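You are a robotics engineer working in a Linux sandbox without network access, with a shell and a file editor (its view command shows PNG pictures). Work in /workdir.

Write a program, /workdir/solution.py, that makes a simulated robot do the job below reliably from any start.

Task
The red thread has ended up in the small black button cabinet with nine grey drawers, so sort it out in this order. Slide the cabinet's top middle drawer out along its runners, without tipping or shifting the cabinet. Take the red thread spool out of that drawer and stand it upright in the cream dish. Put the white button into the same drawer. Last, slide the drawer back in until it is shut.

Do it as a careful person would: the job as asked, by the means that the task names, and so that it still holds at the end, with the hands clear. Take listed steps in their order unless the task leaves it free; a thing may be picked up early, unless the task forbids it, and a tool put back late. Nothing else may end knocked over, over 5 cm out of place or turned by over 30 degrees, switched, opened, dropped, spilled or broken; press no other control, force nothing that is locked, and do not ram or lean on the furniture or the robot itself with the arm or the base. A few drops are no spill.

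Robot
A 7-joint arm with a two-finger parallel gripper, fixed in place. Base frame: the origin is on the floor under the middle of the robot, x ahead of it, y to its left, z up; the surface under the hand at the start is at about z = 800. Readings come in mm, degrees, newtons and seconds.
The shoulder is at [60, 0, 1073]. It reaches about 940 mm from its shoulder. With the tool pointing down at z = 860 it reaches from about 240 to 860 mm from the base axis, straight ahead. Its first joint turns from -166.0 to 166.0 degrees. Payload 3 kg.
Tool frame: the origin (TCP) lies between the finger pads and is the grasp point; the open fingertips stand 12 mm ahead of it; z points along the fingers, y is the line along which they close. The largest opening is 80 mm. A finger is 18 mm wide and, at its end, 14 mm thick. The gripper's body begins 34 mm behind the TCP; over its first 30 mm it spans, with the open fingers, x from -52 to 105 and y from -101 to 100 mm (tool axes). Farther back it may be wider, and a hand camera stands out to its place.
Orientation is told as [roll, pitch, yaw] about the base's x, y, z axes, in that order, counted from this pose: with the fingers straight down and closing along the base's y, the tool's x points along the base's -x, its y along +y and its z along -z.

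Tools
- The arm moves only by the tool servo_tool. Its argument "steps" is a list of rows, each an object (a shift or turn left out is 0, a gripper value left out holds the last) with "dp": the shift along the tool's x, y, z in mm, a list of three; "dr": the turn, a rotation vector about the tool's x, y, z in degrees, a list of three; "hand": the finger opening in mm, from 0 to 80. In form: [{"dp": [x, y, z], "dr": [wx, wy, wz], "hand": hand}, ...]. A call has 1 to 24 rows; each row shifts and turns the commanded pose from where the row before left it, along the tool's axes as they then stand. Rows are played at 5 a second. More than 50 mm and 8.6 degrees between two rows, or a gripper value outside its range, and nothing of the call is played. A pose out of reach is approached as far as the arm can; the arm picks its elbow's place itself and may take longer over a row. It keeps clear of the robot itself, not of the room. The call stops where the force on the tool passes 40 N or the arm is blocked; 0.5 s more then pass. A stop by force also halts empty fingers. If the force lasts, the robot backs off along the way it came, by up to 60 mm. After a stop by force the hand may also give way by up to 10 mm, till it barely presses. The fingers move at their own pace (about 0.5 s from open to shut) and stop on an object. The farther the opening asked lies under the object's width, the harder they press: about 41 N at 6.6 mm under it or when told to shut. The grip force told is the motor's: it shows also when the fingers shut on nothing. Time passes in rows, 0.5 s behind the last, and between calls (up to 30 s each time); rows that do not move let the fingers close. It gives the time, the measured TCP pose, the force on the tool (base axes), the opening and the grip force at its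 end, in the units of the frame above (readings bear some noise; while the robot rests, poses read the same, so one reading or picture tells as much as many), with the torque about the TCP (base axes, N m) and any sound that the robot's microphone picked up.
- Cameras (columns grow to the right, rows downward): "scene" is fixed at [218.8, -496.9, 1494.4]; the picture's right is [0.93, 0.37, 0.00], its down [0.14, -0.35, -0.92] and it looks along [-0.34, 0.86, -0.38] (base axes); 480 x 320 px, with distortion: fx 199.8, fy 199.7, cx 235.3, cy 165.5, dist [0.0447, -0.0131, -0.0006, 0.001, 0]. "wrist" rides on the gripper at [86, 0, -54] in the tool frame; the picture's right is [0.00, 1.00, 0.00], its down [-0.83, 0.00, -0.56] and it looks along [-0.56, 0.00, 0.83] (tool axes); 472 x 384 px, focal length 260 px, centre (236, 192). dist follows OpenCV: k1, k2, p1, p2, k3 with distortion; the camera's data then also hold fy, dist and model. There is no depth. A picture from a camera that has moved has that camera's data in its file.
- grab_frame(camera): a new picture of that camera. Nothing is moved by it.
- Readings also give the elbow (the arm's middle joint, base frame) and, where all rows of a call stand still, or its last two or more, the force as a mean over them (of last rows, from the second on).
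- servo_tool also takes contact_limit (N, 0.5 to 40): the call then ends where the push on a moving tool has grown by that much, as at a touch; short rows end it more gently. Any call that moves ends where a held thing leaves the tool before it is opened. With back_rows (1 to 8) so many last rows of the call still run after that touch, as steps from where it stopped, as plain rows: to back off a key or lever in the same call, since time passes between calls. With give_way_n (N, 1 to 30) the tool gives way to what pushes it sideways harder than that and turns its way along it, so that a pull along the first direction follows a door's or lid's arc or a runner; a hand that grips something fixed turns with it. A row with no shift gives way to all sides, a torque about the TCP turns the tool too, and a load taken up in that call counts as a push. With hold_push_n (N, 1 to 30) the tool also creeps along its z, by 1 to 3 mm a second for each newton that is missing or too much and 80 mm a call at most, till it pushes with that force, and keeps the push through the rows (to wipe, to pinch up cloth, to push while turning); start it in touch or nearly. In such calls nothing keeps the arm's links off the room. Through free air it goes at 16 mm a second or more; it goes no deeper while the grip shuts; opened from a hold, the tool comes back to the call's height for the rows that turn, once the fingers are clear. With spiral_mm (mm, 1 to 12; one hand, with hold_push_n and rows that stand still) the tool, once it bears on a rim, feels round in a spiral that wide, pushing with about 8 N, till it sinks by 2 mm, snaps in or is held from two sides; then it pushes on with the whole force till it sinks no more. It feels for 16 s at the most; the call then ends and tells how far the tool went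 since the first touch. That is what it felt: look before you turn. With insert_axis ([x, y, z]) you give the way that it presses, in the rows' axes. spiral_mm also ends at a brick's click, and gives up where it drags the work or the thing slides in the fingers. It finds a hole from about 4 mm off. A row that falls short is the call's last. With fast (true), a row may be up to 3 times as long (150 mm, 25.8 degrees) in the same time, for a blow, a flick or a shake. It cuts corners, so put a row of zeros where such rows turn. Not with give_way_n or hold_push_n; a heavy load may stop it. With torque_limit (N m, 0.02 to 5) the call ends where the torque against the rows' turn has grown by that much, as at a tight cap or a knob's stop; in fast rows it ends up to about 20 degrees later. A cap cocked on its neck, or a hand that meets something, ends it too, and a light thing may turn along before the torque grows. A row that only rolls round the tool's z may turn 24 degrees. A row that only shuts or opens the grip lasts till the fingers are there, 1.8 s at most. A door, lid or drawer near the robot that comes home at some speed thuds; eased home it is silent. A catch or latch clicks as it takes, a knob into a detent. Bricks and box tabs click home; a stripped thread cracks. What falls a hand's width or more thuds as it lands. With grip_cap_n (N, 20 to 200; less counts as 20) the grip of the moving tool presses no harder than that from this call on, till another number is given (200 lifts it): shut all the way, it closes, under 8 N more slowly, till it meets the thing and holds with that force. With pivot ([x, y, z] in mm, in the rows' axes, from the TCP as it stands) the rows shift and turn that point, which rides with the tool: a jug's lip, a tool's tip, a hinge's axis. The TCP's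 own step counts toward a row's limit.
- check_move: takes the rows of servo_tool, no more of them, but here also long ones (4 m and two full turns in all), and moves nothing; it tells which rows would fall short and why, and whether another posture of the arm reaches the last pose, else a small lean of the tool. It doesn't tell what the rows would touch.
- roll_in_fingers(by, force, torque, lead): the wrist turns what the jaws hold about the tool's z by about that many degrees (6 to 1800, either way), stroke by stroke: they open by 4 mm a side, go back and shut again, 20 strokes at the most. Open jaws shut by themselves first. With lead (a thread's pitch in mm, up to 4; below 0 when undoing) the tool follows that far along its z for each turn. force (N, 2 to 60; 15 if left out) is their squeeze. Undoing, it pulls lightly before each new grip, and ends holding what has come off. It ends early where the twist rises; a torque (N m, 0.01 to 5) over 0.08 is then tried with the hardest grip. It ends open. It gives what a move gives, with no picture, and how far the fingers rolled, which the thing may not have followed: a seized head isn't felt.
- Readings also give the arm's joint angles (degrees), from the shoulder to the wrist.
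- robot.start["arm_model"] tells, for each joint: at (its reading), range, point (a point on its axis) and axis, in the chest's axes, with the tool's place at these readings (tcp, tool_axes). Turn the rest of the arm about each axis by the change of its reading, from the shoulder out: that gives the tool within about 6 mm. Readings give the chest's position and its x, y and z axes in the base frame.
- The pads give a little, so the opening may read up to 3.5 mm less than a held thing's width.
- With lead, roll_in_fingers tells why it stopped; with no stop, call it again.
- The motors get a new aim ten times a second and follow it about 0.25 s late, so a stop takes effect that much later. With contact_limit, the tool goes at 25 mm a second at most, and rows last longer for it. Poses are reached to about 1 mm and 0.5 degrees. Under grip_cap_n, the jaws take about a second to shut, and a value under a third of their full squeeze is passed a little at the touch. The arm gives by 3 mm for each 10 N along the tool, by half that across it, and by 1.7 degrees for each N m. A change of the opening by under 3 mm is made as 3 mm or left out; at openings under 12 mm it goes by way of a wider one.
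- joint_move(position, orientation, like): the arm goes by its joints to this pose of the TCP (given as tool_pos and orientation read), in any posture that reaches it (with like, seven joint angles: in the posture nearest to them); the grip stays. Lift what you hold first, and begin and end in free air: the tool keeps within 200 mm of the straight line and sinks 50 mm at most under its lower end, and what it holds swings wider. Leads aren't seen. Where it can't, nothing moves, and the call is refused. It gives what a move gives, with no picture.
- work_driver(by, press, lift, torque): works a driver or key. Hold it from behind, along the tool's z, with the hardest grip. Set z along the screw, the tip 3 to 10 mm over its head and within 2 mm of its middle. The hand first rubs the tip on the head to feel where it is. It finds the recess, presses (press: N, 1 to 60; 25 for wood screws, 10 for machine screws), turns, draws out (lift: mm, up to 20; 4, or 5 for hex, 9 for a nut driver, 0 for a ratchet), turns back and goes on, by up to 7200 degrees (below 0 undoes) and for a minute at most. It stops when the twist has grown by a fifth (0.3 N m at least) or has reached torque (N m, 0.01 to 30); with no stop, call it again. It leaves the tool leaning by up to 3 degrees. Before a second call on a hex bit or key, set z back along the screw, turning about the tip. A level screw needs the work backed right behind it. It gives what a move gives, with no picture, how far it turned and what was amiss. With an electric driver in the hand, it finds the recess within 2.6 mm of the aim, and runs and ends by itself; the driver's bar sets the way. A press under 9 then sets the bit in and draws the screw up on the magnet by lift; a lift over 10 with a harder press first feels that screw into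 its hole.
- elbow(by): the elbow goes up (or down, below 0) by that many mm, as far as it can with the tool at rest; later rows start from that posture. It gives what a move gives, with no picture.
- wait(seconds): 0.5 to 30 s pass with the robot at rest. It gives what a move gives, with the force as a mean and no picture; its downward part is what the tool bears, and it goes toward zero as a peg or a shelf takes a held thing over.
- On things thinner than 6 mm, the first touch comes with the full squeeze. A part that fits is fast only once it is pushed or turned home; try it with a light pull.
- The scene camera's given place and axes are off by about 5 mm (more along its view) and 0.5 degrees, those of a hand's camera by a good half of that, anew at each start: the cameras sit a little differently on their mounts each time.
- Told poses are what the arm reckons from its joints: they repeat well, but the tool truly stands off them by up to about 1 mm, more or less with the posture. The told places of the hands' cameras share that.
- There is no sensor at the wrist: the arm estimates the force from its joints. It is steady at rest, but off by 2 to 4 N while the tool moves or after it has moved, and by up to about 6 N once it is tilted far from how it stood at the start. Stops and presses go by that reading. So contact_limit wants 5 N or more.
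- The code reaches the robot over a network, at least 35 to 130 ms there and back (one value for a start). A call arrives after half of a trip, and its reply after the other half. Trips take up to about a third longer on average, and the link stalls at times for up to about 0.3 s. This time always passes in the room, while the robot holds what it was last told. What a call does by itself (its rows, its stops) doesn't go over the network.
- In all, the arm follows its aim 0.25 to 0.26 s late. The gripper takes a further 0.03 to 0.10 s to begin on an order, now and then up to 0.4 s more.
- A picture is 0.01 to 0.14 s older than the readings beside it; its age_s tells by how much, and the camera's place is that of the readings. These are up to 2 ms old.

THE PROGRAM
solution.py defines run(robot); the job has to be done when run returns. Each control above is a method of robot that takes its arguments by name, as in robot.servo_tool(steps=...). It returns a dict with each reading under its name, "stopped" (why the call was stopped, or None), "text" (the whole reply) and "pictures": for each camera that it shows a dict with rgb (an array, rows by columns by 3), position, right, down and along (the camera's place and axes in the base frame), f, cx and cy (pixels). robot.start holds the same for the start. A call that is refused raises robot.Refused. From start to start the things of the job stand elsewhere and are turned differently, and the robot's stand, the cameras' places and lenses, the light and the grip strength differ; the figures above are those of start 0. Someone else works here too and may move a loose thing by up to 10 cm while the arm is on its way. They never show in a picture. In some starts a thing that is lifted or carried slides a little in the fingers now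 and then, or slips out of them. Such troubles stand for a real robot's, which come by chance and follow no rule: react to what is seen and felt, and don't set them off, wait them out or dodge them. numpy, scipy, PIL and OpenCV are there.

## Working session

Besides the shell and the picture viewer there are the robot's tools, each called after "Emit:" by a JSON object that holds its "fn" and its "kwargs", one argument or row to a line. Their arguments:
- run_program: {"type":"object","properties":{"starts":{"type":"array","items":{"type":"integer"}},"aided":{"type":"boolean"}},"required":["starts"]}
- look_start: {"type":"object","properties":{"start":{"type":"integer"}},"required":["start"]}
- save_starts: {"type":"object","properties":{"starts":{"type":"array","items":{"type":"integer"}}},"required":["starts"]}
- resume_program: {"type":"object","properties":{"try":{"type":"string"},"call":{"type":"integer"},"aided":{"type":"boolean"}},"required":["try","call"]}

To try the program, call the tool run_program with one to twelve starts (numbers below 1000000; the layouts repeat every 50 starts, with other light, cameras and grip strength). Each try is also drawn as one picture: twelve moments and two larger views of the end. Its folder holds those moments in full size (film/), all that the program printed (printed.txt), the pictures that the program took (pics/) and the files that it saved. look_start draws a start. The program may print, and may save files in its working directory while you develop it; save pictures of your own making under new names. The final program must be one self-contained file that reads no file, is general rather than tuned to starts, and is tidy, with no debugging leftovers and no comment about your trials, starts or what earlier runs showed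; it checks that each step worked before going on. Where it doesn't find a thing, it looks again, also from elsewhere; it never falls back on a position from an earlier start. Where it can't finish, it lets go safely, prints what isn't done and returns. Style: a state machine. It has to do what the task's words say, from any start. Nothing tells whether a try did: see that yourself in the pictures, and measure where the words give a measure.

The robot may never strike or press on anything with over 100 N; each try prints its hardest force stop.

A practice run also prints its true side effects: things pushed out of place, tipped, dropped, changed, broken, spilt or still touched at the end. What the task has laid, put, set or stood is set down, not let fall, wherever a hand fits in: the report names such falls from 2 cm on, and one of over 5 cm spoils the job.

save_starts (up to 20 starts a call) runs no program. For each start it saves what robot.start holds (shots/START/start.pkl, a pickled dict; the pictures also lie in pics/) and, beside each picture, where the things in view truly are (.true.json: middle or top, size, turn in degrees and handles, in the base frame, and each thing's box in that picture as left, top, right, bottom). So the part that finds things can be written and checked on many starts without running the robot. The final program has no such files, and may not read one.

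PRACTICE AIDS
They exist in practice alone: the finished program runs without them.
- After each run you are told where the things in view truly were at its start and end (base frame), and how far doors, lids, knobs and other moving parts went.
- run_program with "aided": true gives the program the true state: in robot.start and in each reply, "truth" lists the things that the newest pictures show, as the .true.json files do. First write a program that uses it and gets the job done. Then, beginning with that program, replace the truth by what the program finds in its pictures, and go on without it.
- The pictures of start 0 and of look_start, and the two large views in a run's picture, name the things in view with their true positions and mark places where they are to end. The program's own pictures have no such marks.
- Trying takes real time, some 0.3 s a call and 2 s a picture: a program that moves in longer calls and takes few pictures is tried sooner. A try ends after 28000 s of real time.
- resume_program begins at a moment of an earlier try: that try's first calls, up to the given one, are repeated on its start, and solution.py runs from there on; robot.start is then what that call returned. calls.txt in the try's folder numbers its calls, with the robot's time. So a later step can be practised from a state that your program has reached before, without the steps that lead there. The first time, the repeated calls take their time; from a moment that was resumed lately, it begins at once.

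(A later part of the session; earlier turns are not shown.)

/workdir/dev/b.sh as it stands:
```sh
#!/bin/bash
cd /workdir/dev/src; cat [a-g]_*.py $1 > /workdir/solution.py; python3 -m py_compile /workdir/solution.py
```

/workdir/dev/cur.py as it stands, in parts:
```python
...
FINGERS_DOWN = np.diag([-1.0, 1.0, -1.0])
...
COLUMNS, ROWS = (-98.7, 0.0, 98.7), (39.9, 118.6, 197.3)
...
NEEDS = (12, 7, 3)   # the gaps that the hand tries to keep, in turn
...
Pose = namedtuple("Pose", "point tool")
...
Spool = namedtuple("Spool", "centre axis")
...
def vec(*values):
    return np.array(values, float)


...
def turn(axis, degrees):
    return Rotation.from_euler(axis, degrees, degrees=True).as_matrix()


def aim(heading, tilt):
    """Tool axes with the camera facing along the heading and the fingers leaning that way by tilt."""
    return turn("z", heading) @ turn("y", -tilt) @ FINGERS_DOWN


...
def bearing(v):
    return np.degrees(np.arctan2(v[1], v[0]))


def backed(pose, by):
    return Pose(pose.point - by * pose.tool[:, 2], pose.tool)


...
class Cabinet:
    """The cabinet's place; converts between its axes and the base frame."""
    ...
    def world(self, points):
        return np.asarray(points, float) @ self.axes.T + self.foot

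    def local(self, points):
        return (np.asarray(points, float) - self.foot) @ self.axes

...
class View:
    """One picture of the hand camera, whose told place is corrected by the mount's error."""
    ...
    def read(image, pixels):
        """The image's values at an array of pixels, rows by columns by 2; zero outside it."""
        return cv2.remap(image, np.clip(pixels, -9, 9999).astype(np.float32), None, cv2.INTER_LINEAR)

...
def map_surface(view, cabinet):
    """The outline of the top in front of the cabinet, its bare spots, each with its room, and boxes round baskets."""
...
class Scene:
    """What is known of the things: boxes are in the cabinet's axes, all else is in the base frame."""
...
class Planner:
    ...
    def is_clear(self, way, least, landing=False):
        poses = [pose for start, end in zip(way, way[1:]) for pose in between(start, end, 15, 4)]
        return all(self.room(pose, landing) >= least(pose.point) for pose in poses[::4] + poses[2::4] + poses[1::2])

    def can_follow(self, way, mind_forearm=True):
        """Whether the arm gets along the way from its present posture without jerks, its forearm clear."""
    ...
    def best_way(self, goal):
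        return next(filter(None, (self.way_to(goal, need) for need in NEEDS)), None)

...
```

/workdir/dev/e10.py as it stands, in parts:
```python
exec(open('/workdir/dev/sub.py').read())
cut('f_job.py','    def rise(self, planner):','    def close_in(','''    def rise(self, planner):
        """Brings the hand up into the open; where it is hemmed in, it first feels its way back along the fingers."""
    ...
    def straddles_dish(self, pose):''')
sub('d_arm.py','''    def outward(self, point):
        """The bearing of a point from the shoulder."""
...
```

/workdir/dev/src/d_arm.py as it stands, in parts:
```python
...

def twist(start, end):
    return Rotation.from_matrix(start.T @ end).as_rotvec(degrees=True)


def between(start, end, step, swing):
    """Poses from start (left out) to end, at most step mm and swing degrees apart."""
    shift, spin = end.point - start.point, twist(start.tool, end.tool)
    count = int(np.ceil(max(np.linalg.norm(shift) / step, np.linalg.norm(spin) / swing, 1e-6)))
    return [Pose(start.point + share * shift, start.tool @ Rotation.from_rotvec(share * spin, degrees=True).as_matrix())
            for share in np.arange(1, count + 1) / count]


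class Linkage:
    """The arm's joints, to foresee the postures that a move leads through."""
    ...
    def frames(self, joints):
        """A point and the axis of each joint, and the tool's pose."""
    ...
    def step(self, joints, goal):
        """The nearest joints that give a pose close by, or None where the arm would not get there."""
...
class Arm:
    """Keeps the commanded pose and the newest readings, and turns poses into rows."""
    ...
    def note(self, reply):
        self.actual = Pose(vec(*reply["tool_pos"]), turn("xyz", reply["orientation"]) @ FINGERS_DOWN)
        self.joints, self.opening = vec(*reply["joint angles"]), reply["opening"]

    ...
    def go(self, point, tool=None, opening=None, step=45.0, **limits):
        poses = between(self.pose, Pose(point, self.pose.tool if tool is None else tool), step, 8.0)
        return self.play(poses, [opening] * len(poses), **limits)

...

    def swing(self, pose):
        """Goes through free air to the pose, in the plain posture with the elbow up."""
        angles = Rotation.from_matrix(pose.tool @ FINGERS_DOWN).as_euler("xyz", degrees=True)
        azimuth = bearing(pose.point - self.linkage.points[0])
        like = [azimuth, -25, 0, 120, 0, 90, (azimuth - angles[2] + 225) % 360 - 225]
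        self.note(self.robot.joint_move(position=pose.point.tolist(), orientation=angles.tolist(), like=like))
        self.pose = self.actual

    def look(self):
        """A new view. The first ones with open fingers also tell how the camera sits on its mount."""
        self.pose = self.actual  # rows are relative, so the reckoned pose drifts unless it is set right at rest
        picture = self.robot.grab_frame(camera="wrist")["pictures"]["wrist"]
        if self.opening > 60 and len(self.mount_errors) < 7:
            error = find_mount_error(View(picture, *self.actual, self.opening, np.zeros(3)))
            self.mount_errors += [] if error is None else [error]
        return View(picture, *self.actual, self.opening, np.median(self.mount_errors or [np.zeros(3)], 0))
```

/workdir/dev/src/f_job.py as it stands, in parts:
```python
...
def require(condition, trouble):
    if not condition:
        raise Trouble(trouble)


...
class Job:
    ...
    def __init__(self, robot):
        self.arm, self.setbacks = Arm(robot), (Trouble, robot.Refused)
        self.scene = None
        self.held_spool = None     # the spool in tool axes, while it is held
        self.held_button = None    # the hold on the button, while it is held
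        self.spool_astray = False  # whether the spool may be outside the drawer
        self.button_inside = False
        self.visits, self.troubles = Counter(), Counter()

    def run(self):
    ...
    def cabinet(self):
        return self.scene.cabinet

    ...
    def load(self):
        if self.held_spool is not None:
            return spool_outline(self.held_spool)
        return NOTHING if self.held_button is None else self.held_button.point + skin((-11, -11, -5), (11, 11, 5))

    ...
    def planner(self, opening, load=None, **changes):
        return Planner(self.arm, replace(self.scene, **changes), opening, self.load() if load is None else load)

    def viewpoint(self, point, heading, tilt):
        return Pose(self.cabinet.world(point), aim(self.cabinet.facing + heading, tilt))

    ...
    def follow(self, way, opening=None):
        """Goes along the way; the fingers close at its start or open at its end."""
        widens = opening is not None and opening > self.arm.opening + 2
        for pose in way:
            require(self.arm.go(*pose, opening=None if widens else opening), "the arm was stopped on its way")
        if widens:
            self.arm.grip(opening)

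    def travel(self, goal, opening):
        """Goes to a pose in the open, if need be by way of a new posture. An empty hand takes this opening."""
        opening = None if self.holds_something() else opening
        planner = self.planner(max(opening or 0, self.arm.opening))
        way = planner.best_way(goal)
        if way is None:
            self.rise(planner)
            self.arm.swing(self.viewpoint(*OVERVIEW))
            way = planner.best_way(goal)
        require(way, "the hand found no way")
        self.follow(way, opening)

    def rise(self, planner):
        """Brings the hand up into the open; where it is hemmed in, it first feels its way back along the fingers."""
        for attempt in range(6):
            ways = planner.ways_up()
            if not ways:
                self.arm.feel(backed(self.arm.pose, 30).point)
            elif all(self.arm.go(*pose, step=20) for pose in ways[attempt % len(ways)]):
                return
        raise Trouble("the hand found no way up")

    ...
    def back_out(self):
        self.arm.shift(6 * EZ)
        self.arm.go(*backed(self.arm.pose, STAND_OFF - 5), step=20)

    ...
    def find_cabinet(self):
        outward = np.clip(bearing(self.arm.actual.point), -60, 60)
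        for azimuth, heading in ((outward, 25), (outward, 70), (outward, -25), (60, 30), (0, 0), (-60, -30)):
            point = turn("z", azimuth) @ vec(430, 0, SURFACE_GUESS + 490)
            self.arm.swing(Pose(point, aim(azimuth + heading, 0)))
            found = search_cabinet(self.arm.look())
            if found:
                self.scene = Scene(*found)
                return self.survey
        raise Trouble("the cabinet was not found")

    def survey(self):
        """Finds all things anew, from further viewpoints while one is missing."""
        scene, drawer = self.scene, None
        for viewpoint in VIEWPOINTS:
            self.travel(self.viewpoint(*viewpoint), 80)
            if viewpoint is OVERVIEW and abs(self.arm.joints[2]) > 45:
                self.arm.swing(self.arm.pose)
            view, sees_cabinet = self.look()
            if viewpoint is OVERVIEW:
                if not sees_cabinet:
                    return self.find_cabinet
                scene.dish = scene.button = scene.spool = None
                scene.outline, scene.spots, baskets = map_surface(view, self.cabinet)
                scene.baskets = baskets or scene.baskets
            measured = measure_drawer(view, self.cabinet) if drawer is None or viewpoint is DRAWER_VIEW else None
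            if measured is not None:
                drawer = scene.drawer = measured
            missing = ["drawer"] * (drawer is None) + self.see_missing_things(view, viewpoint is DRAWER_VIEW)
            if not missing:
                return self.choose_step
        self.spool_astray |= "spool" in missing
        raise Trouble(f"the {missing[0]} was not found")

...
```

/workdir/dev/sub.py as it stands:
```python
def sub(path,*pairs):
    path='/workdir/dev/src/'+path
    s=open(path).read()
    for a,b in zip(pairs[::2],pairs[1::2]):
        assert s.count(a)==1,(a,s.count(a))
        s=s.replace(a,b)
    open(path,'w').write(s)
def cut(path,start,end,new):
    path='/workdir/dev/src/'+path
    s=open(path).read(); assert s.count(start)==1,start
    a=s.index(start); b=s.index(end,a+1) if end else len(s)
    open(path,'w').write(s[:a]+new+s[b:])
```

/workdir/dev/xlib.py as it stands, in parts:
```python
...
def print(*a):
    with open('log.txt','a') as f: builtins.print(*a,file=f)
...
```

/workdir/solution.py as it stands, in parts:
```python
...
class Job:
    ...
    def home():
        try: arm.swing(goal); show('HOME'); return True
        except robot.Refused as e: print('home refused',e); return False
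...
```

```bash
cd /workdir; nproc; python3 - <<'E'
exec(open('/workdir/dev/sub.py').read())
cut('d_arm.py','    def swing(self, pose):','    def look(self):','''    def swing(self, pose, plain=True):
        """Goes through free air to the pose, in the plain posture with the elbow up, or else in the nearest one."""
        angles = Rotation.from_matrix(pose.tool @ FINGERS_DOWN).as_euler("xyz", degrees=True)
        azimuth = bearing(pose.point - self.linkage.points[0])
        like = [azimuth, -25, 0, 120, 0, 90, (azimuth - angles[2] + 225) % 360 - 225] if plain else self.joints.tolist()
        self.note(self.robot.joint_move(position=pose.point.tolist(), orientation=angles.tolist(), like=like))
        self.pose = self.actual

    def swing_round(self, pose):
        """Swings to the pose; a forearm that lies behind the robot's own mast is first drawn in past it."""
        for detour in DETOURS:
            with suppress(self.robot.Refused):
                return self.swing(pose)
            with suppress(self.robot.Refused):
                self.swing(Pose(self.linkage.points[0] + detour, aim(90, 0)), plain=False)
        self.swing(pose)

''')
sub('d_arm.py','''def twist(start, end):''','''DETOURS = ((-160, -100, 380), (-340, -20, 220), (-160, -200, 230))  # free places behind the shoulder, counted from it


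def twist(start, end):''')
sub('f_job.py','self.arm.swing(Pose(point, aim(azimuth + heading, 0)))','self.arm.swing_round(Pose(point, aim(azimuth + heading, 0)))')
E
dev/b.sh; cp solution.py dev/cur.py; dev/b.sh hooks.py; awk 'length>120' dev/cur.py
cat > dev/sim.py <<'E'
import pickle,glob,numpy as np,re,sys,time,importlib,os
sys.path.insert(0,'/workdir/dev'); S=importlib.import_module(os.environ.get('M','cur'))
def recs(d):
    f=open(d+'/rec.pkl','rb'); R=[]
    while True:
        try: R.append(pickle.load(f))
        except EOFError: return R
def scenes():
    if os.path.exists('dev/scenes.pkl'): return pickle.load(open('dev/scenes.pkl','rb'))
    out={}
    for d in sorted(glob.glob('runs/0[123]*'),reverse=True):
        k=int(d.split('start')[1].split('_')[0])%50
        if k in out or int(d[5:8])<13: continue
        try: R=recs(d); log=open(d+'/log.txt').read()
        except Exception: continue
        if R[0]['t']!=0 or not R[0].get('arm_model'): continue
        m=re.search(r'SEEN cab (\[[^\]]*\]) d ([\d.]+) dish (\[[^\]]*\]) .* button (\[[^\]]*\])',log)
        r=next((r for r in R if r['name']=='grab_frame' and r.get('state')=='survey'),None)
        if not m or r is None: continue
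        cab=S.Cabinet(*eval(m[1])); tcp=np.array(r['tool_pos']); tool=S.turn('xyz',r['orientation'])@S.FINGERS_DOWN
        v=S.View(r['picture'],tcp,tool,r['opening'],np.zeros(3))
        out[k]=dict(start={a:R[0][a] for a in ('arm_model','chest position','chest axes')},cab=cab.place,dish=eval(m[3]),button=eval(m[4]),map=S.map_surface(v,cab),q=r['joint angles'],tcp=tcp,tool=tool)
    pickle.dump(out,open('dev/scenes.pkl','wb')); return out
class Stop(Exception): pass
class FArm(S.Arm):
    def __init__(s,sc):
        s.linkage=S.Linkage(sc['start']); s.joints=np.array(sc['q']); s.pose=s.actual=S.Pose(sc['tcp'],sc['tool']); s.opening=80; s.ev=[]; s.touched=False; s.qs=[]
        s.home=s.joints.copy()
    def play(s,poses,openings,**k):
        for p,o in zip(poses,openings):
            for q in S.between(s.pose,p,20,5):
                j=s.linkage.step(s.joints,q)
                if j is None: s.ev.append('short'); return False
                s.joints=j; s.pose=s.actual=q; s.qs.append(j)
            if o is not None: s.opening=max(o,s.width)
        return True
    width=0
    def swing(s,pose,plain=True):
        s.ev.append('swing'); s.joints=s.home.copy(); s.pose=s.linkage.frames(s.joints)[2]; s.go(*pose)
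class FJob(S.Job):
    def __init__(s,sc,button,spool_xy):
        s.arm=FArm(sc); s.setbacks=(S.Trouble,); s.held_spool=s.held_button=None; s.spool_astray=s.button_inside=False
        s.visits,s.troubles=S.Counter(),S.Counter()
        s.scene=S.Scene(S.Cabinet(*sc['cab']),0.0,np.array(sc['dish']),button,None,*sc['map']); s.sxy=spool_xy; s.path=[]
    def holds_something(s): return s.held_spool is not None or s.held_button is not None
    def survey(s):
        s.travel(s.viewpoint(*S.OVERVIEW),80)
        if abs(s.arm.joints[2])>45: s.arm.ev.append('re'); s.arm.swing(s.arm.pose)
        return s.choose_step
    def rise(s,pl): s.arm.ev.append('RISE@'+s.path[-2]+str(s.arm.joints.round().tolist())); super().rise(pl)
    def after_trouble(s,t): s.arm.ev.append('<<'+t+'>>'); return super().after_trouble(t)
    def touch_down(s,pose): s.arm.go(*pose); return 0
    def close_in(s,pose,slack): s.arm.go(*pose)
    def grip_handle(s):
        pose=S.Pose(s.cabinet.world((0,-s.scene.drawer-16,S.ROWS[2]+S.HANDLE_RISE)),S.aim(s.cabinet.facing,35))
        s.travel(S.backed(pose,S.STAND_OFF),68); s.arm.go(*pose)
    def look(s): return None,True
    def see_dish(s,*a): return s.scene.dish
    def see_spool(s,v): return s.scene.spool
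    def spread_drawer(s):
        super().spread_drawer(); s.scene.drawer=109
        if s.scene.spool is None: s.scene.spool=S.Spool(s.cabinet.world((0,s.sxy-109,S.DRAWER_FLOOR))+S.UPRIGHT,S.EZ)
        return s.survey
    def take_spool(s):
        s.arm.width=24; r=super().take_spool(); s.arm.width=0; return r
    def grip_spool(s,pose,way,opening,axis):
        spool=s.scene.spool; s.follow(way,opening); s.arm.go(*pose); s.arm.opening=24
        s.held_spool,s.scene.spool=S.Spool((spool.centre-pose.point)@pose.tool,axis@pose.tool),None; s.back_out()
    def see_button(s,v,b,r): return b
    def pick_button(s):
        s.arm.width=20; r=super().pick_button(); s.arm.width=0; return r
    def let_go(s,o):
        if s.held_button is not None:
            p=s.arm.pose.point+s.arm.pose.tool@s.held_button.point
            if p[2]>900: s.button_inside=True
            else: s.scene.button=S.vec(*p[:2],s.cabinet.foot[2]+2)
        super().let_go(o)
    def finish(s): s.path.append('DONE')
    def give_up(s): s.path.append('GAVE UP')
    def run(s):
        state=s.choose_step; n=0
        while state and n<70:
            n+=1; s.visits[state]+=1
            if state.__name__!='choose_step': s.path.append(state.__name__)
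            try: state=state()
            except S.Trouble as w: state=s.after_trouble(str(w))
S.Arm.look=lambda s: None
def one(a):
    k,seed=a; sc=SC[k]; rng=np.random.default_rng(seed*100+k); b=np.array(sc['button']); cab=S.Cabinet(*sc['cab'])
    if seed:
        for _ in range(200):
            an=rng.uniform(0,7); c=b+rng.uniform(30,100)*S.vec(np.cos(an),np.sin(an),0); l=cab.local(c)
            if l[1]<-30 and l[0]<175 and np.linalg.norm((c-sc['dish'])[:2])>70 and S.cv2.pointPolygonTest(sc['map'][0],tuple(c[:2]),True)>15: b=c; break
    t=time.time(); j=FJob(sc,b,55); j.run(); Q=np.array(j.arm.qs or [j.arm.joints])
    sh=lambda n:'.' if n=='survey' else n.replace('_drawer','').replace('_spool','S').replace('_button','B')
    return k,seed,cab.local(b)[:2].round(),cab.local(sc['dish'])[:2].round(),' '.join(map(sh,j.path)),j.arm.ev,round(time.time()-t,1),abs(Q).max(0).round(),Q[:,5].min()
SC=scenes()
if __name__=='__main__':
    from multiprocessing import Pool
    jobs=[(k,s) for s in range(int(sys.argv[1])) for k in sorted(SC)]
    with Pool(int(os.environ.get('P',4))) as p: res=p.map(one,jobs,1)
    pickle.dump(res,open('dev/sim_%s.pkl'%os.environ.get('M','cur'),'wb'))
    bad=[r for r in res if r[5] or not r[4].endswith('DONE')]
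    print(len(SC),'layouts',len(res),'jobs',len(bad),'with events',sum(not r[4].endswith('DONE') for r in res),'not done','mean cpu',np.mean([r[6] for r in res]).round(1),'max',max(r[6] for r in res))
    for r in bad[:25]: print(r[:4],r[4][:110],r[5][:3])
E
OMP_NUM_THREADS=1 timeout 560 python3 dev/sim.py 2
```

```text
2
Stopping, as the hand found no way up.
Stopping, as the hand does not fit in where it is needed.
Stopping, as the hand found no way up.
Stopping, as the hand does not fit in where it is needed.
40 layouts 80 jobs 41 with events 4 not done mean cpu 7.4 max 66.6
(1, 0, array([-66., -41.]), array([  52., -120.])) pickB parkB . pull spread . takeS standS parkS pickS standS . pickB putB . shut . finish DONE ['re', 'swing']
(4, 0, array([-101., -270.]), array([  77., -120.])) pull spread . takeS standS parkS pickS standS . pickB putB . shut . finish DONE ['re', 'swing']
(5, 0, array([  13., -245.]), array([ 57., -86.])) pull spread . takeS standS parkS pickS standS . pickB putB . shut . finish DONE ['RISE@stand_spool[-86.0, -31.0, 142.0, 124.0, -74.0, -22.0, 76.0]', 'short', 'swing']
(9, 0, array([ -84., -167.]), array([   4., -110.])) pull spread . takeS standS parkS pickS standS . pickB putB . shut . finish DONE ['re', 'swing']
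(11, 0, array([-121.,  -32.]), array([ -80., -123.])) pickB parkB . . . . give_up GAVE UP ['RISE@park_button[24.0, 14.0, 19.0, 155.0, -99.0, -26.0, 24.0]', 'short', 'short']
(15, 0, array([  71., -256.]), array([   9., -161.])) pull spread . takeS standS parkS pickS standS . pickB putB . shut . finish DONE ['re', 'swing']
(16, 0, array([  21., -264.]), array([  70., -107.])) pull spread . takeS standS parkS pickS standS . pickB putB . shut . finish DONE ['re', 'swing']
(17, 0, array([-158.,  -51.]), array([-15., -95.])) pull spread . takeS standS parkS pickS standS . pickB putB . shut . finish DONE ['RISE@stand_spool[-77.0, -27.0, 142.0, 132.0, -59.0, -21.0, 61.0]', 'short', 'short']
(18, 0, array([-160., -235.]), array([ -24., -119.])) pull spread . takeS standS parkS pickS standS . pickB putB . shut . finish DONE ['RISE@stand_spool[93.0, 12.0, -10.0, 145.0, 48.0, -2.0, -40.0]', 'swing']
(20, 0, array([ 12., -54.]), array([  62., -147.])) pickB parkB . pull spread . takeS standS parkS pickS standS . pickB putB . shut . finish DONE ['re', 'swing']
(21, 0, array([-54., -42.]), array([  71., -203.])) pickB parkB . pull spread . takeS standS . pickB putB . shut . finish DONE ['re', 'swing']
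(24, 0, array([-101.,  -79.]), array([ 92., -98.])) pull spread . takeS standS parkS pickS standS . pickB putB . shut . finish DONE ['re', 'swing']
(25, 0, array([ -91., -239.]), array([ -36., -141.])) pull spread . takeS standS parkS pickS standS . pickB putB . shut . finish DONE ['short']
(27, 0, array([-43., -28.]), array([  -3., -228.])) pickB parkB . pull spread . takeS standS . pickB putB . shut . finish DONE ['re', 'swing']
(28, 0, array([  4., -53.]), array([ -26., -169.])) pickB parkB . pull spread . takeS standS parkS pickS standS . pickB putB . shut . finish DONE ['re', 'swing']
(30, 0, array([-112.,  -50.]), array([   6., -211.])) pickB parkB . . . . give_up GAVE UP ['RISE@park_button[149.0, 16.0, -61.0, 156.0, -6.0, -3.0, 43.0]', 'short', 'short']
(34, 0, array([ -90., -131.]), array([  33., -102.])) pull spread . takeS standS parkS pickS standS . . pickB putB . shut . finish DONE ['RISE@stand_spool[81.0, 14.0, -8.0, 156.0, 15.0, -24.0, -2.0]', 'short', 'short']
(39, 0, array([ 67., -54.]), array([  50., -164.])) pickB parkB . pull spread . takeS standS parkS pickS standS . pickB putB . shut . finish DONE ['short']
(41, 0, array([ 31., -60.]), array([ -33., -163.])) pickB parkB . pull spread . takeS standS parkS pickS standS . pickB putB . shut . finish DONE ['re', 'swing']
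(43, 0, array([ 112., -230.]), array([ 73., -98.])) pull spread . takeS standS parkS pickS standS . pickB putB . shut . finish DONE ['re', 'swing']
(44, 0, array([-48., -47.]), array([  75., -169.])) pickB parkB . pull spread . takeS standS parkS pickS standS . pickB putB . shut . finish DONE ['re', 'swing']
(49, 0, array([-24., -40.]), array([ -58., -179.])) pickB parkB . pull spread . takeS standS . pickB putB . shut . finish DONE ['re', 'swing']
(1, 1, array([-16., -92.]), array([  52., -120.])) pickB make_room . pickB make_room . pickB make_room . pickB make_room give_up GAVE UP ['<<the hand does not fit in where it is needed>>', '<<the hand does not fit in where it is needed>>', '<<the hand does not fit in where it is needed>>']
(4, 1, array([ -99., -232.]), array([  77., -120.])) pull spread . takeS standS parkS pickS standS . pickB putB . shut . finish DONE ['re', 'swing']
(5, 1, array([  64., -204.]), array([ 57., -86.])) pull spread . takeS standS parkS pickS standS . pickB putB . shut . finish DONE ['RISE@stand_spool[-86.0, -31.0, 142.0, 124.0, -74.0, -22.0, 76.0]', 'short', 'swing']
```

```bash
cd /workdir; for r in 02[0-9] 03[0-5]; do :; done; for d in runs/02[0-9]_* runs/03[45]_*; do [ -f $d/log.txt ] || continue; awk -v d=$(basename $d) '/^STATE/{p=s; s=$2} /^  #.* joint /&&s!="find_cabinet"{j=j" "p">"s} /out of reach/{o++} END{n++; if(j||o) print d, j, "oor",o+0}' $d/log.txt; done; ls -d runs/02[0-9]_* runs/03[45]_* | wc -l
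cat > dev/t48.py <<'E'
import pickle,glob,numpy as np,sys
sys.path.insert(0,'/workdir/dev'); import cur as S
from scipy.spatial.transform import Rotation as Ro
exec(open('dev/t43.py').read().split('st=defaultdict')[0].split('from collections import defaultdict')[1])
D=[]
for d in sorted(glob.glob('runs/03[45]*')+glob.glob('runs/025*')):
    R=recs(d); lk=S.Linkage(R[0]); last=R[0]
    for r in R[1:]:
        if r['name']=='servo_tool' and not r['stopped'] and 'out of reach' not in r['text']:
            q0=np.array(last['joint angles']); q1=np.array(r['joint angles'])
            if abs(q1-q0).max()>12: D.append((lk,q0,q1,r['kw']['steps'],r['t']-last['t'],d[5:],r['call']))
        last=r
pickle.dump(D,open('dev/t48.pkl','wb')); print(len(D))
def pred(lk,q,steps,k=0,home=None,w=None):
    _,_,(p,Q)=lk.frames(q); W=np.ones(7) if w is None else w
    for s in steps:
        a=S.Pose(p,Q); p=p+Q@s['dp']; Q=Q@Ro.from_rotvec(s['dr'],degrees=True).as_matrix()
        for g in S.between(a,S.Pose(p,Q),25,5):
            for it in range(3):
                P,A,pose=lk.frames(q); miss=np.concatenate([(g.point-pose.point)/300,np.radians(pose.tool@S.twist(pose.tool,g.tool))])
                J=np.hstack([np.cross(A,pose.point-P)/300,A]); q=q+np.degrees(W*(J@np.linalg.solve((J.T*W)@J+1e-3*np.eye(6),miss)))
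    P,A,pose=lk.frames(q); J=np.hstack([np.cross(A,pose.point-P)/300,A]); n=np.linalg.svd(J.T)[2][-1]
    return q,n*np.sign(n[2])
E=[]
for lk,q0,q1,steps,dt,name,call in D:
    q,n=pred(lk,q0,steps); e=(q1-q)@n; E.append((e,name,call,q0.round(),q1.round(),q.round(),len(steps)))
e=np.array([x[0] for x in E]); print('null err sd',e.std(),'quantiles',np.quantile(abs(e),(.5,.9,.99)))
for x in sorted(E,key=lambda x:-abs(x[0]))[:8]: print(round(x[0]),*x[1:])
E
python3 dev/t48.py
```

```text
020_start24  stand_spool>survey oor 0
020_start28  park_button>survey oor 0
020_start30  park_button>survey oor 0
020_start32  stand_spool>survey oor 0
021_start33  pull_drawer>survey oor 0
022_start38  pick_lying_spool>survey oor 0
022_start39  park_spool>survey oor 0
022_start40  stand_spool>survey oor 0
022_start41  park_spool>survey oor 0
023_start44  park_button>survey oor 0
024_start38  stand_spool>survey oor 0
025_start134  stand_spool>survey oor 0
025_start146  park_button>survey oor 0
025_start152  stand_spool>survey oor 0
028_start155  stand_spool>survey oor 0
028_start161  park_button>survey park_button>survey oor 1
034_start165  stand_spool>survey oor 0
034_start166  stand_spool>survey oor 0
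034_start168  stand_spool>survey oor 0
034_start174  stand_spool>survey oor 0
034_start211  park_button>survey park_button>survey oor 1
035_start261  park_button>survey park_button>survey park_button>survey park_button>survey park_button>survey park_button>survey survey>survey survey>survey survey>survey survey>survey survey>survey oor 10
71
680
null err sd 7.116410073122578 quantiles [ 1.54813675  4.72423285 15.63143451]
-118 025_start146 39 [ 67.   6.  -3. 161.  15. -12.  -7.] [107. -44. -42. 146. -44.  51.  36.] [ 36. -36.  22. 149.  19.  41.  -9.] 14
110 034_start211 17 [117.  24. -44. 141. -48. -15.  61.] [140.  20. -54. 160.  56. -13.   5.] [151.  27. -82. 164. -27. -12.  74.] 6
34 034_start211 6 [ 63. -13.   0. 120.  -4.  80. -26.] [119.  25. -46. 141. -50. -16.  64.] [127.  31. -57. 136. -71. -21.  88.] 8
30 025_start150 42 [ 52.   6.  18. 142.  -3.  32.   3.] [ 74.   4.  -5. 161.  -2. -11.   3.] [ 87.   5. -22. 160. -19. -10.  16.] 4
22 025_start149 25 [ 48.  19.  18. 144.  27. -16. -25.] [ 79.   4. -12. 101.  -2.  83. -22.] [ 95.   4. -28. 101.  -1.  83. -23.] 7
18 034_start167 61 [ 48.  18.  32. 149.  27. -23. -27.] [ 86.   1. -14. 104.  -2.  82. -17.] [ 99.   0. -27. 105.  -2.  82. -17.] 7
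-16 034_start174 70 [ 54.  -8.  16. 114.  -1.  81. -21.] [ 74.  10.   3. 147. -49.   6.  59.] [ 63.  10.  13. 146. -54.   7.  63.] 7
-16 025_start152 98 [ 26.  10.  32. 152.  -5.  -5.  -9.] [ 12.  -8.  51. 111.   2.  81. -28.] [  1. -10.  61. 111.   5.  81. -30.] 6
```

```bash
cd /workdir; cp dev/cur.py dev/v0.py; python3 - <<'E'
exec(open('/workdir/dev/sub.py').read())
sub('f_job.py',
'''        self.button_inside = False
        self.visits''','''        self.button_inside = False
        self.trail = []            # the poses by which the hand has come since the last survey
        self.visits''',
'''        for pose in way:
            require(self.arm.go(*pose, opening''','''        for pose in way:
            self.trail.append(self.arm.pose)
            require(self.arm.go(*pose, opening''',
'''        way = planner.best_way(goal)
        if way is None:
            self.rise(planner)
''','''        way = planner.best_way(goal)
        while way is None and self.retrace(planner):
            way = planner.best_way(goal)
        if way is None:
            self.rise(planner)
''',
'''        """Goes to a pose in the open, if need be by way of a new posture. An empty hand takes this opening."""''',
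'''        """Goes to a pose in the open, if need be going back first or by a new posture. An empty hand opens so far."""''',
'''    def rise(self, planner):''','''    def retrace(self, planner):
        """Takes the hand one leg back along its trail. False if that has ended or is barred."""
        while self.trail:
            way = [self.arm.pose, self.trail.pop()]
            if np.linalg.norm(way[0].point - way[1].point) > 15:
                return planner.is_clear(way, lambda _: NEEDS[-1]) and planner.can_follow(way) and self.arm.go(*way[1])
        return False

    def rise(self, planner):''',
'''                scene.dish = scene.button = scene.spool = None
''','''                self.trail.clear()
                scene.dish = scene.button = scene.spool = None
''')
E
dev/b.sh; cp solution.py dev/v1.py
python3 - <<'E'
s=open('/workdir/dev/sim.py').read()
s=s.replace("s.sxy=spool_xy; s.path=[]","s.sxy=spool_xy; s.path=[]; s.trail=[]").replace("        if abs(s.arm.joints[2])>45: s.arm.ev.append('re'); s.arm.swing(s.arm.pose)\n","        s.arm.joints=s.arm.home.copy(); s.trail.clear()\n")
s=s.replace("    def after_trouble(s,t)","    def retrace(s,pl):\n        r=super().retrace(pl); s.arm.ev.append('back' if r else 'noback'); return r\n    def after_trouble(s,t)")
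s=s.replace("r[5][:3]","r[5][:5]").replace("bad[:25]","bad[:40]").replace("get('P',4)","get('P',2)").replace("r[4][:110]","r[4][:60],r[4][-7:]")
open('/workdir/dev/sim.py','w').write(s)
E
export OMP_NUM_THREADS=1 OPENBLAS_NUM_THREADS=1; M=v1 timeout 560 python3 dev/sim.py 2
```

```text
Stopping, as the hand does not fit in where it is needed.
Stopping, as the hand does not fit in where it is needed.
40 layouts 80 jobs 14 with events 2 not done mean cpu 7.0 max 38.6
(4, 0, array([-101., -270.]), array([  77., -120.])) pull spread . takeS standS parkS pickS standS . pickB putB . sh DONE ['back']
(5, 0, array([  13., -245.]), array([ 57., -86.])) pull spread . takeS standS parkS pickS standS . pickB putB . sh DONE ['back']
(11, 0, array([-121.,  -32.]), array([ -80., -123.])) pickB parkB . pull spread . takeS standS parkS pickS standS  sh DONE ['back']
(17, 0, array([-158.,  -51.]), array([-15., -95.])) pull spread . takeS standS parkS pickS standS . pickB putB . sh DONE ['back']
(18, 0, array([-160., -235.]), array([ -24., -119.])) pull spread . takeS standS parkS pickS standS . pickB putB . sh DONE ['back']
(30, 0, array([-112.,  -50.]), array([   6., -211.])) pickB parkB . pull spread . takeS standS . pickB putB . shut sh DONE ['back']
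(34, 0, array([ -90., -131.]), array([  33., -102.])) pull spread . takeS standS parkS pickS standS . pickB putB . sh DONE ['back']
(1, 1, array([-16., -92.]), array([  52., -120.])) pickB make_room . pickB make_room . pickB make_room . pickB  GAVE UP ['<<the hand does not fit in where it is needed>>', '<<the hand does not fit in where it is needed>>', '<<the hand does not fit in where it is needed>>', '<<the hand does not fit in where it is needed>>']
(4, 1, array([ -99., -232.]), array([  77., -120.])) pull spread . takeS standS parkS pickS standS . pickB putB . sh DONE ['back']
(5, 1, array([  64., -204.]), array([ 57., -86.])) pull spread . takeS standS parkS pickS standS . pickB putB . sh DONE ['back']
(17, 1, array([-117.,  -57.]), array([-15., -95.])) pickB parkB . pull spread . takeS standS parkS pickS standS  sh DONE ['back']
(18, 1, array([ -67., -213.]), array([ -24., -119.])) pull spread . takeS standS parkS pickS standS . pickB putB . sh DONE ['back']
(34, 1, array([-157., -184.]), array([  33., -102.])) pull spread . takeS standS parkS pickS standS . pickB putB . sh DONE ['back']
(39, 1, array([ -1., -39.]), array([  50., -164.])) pickB make_room . pickB make_room . pickB make_room . pickB  GAVE UP ['<<the hand does not fit in where it is needed>>', '<<the hand does not fit in where it is needed>>', '<<the hand does not fit in where it is needed>>', '<<the hand does not fit in where it is needed>>']
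```

```bash
cd /workdir; dev/b.sh; cp solution.py dev/cur.py; awk 'length>120' solution.py; dev/b.sh hooks.py
```

```text
(no output)
```

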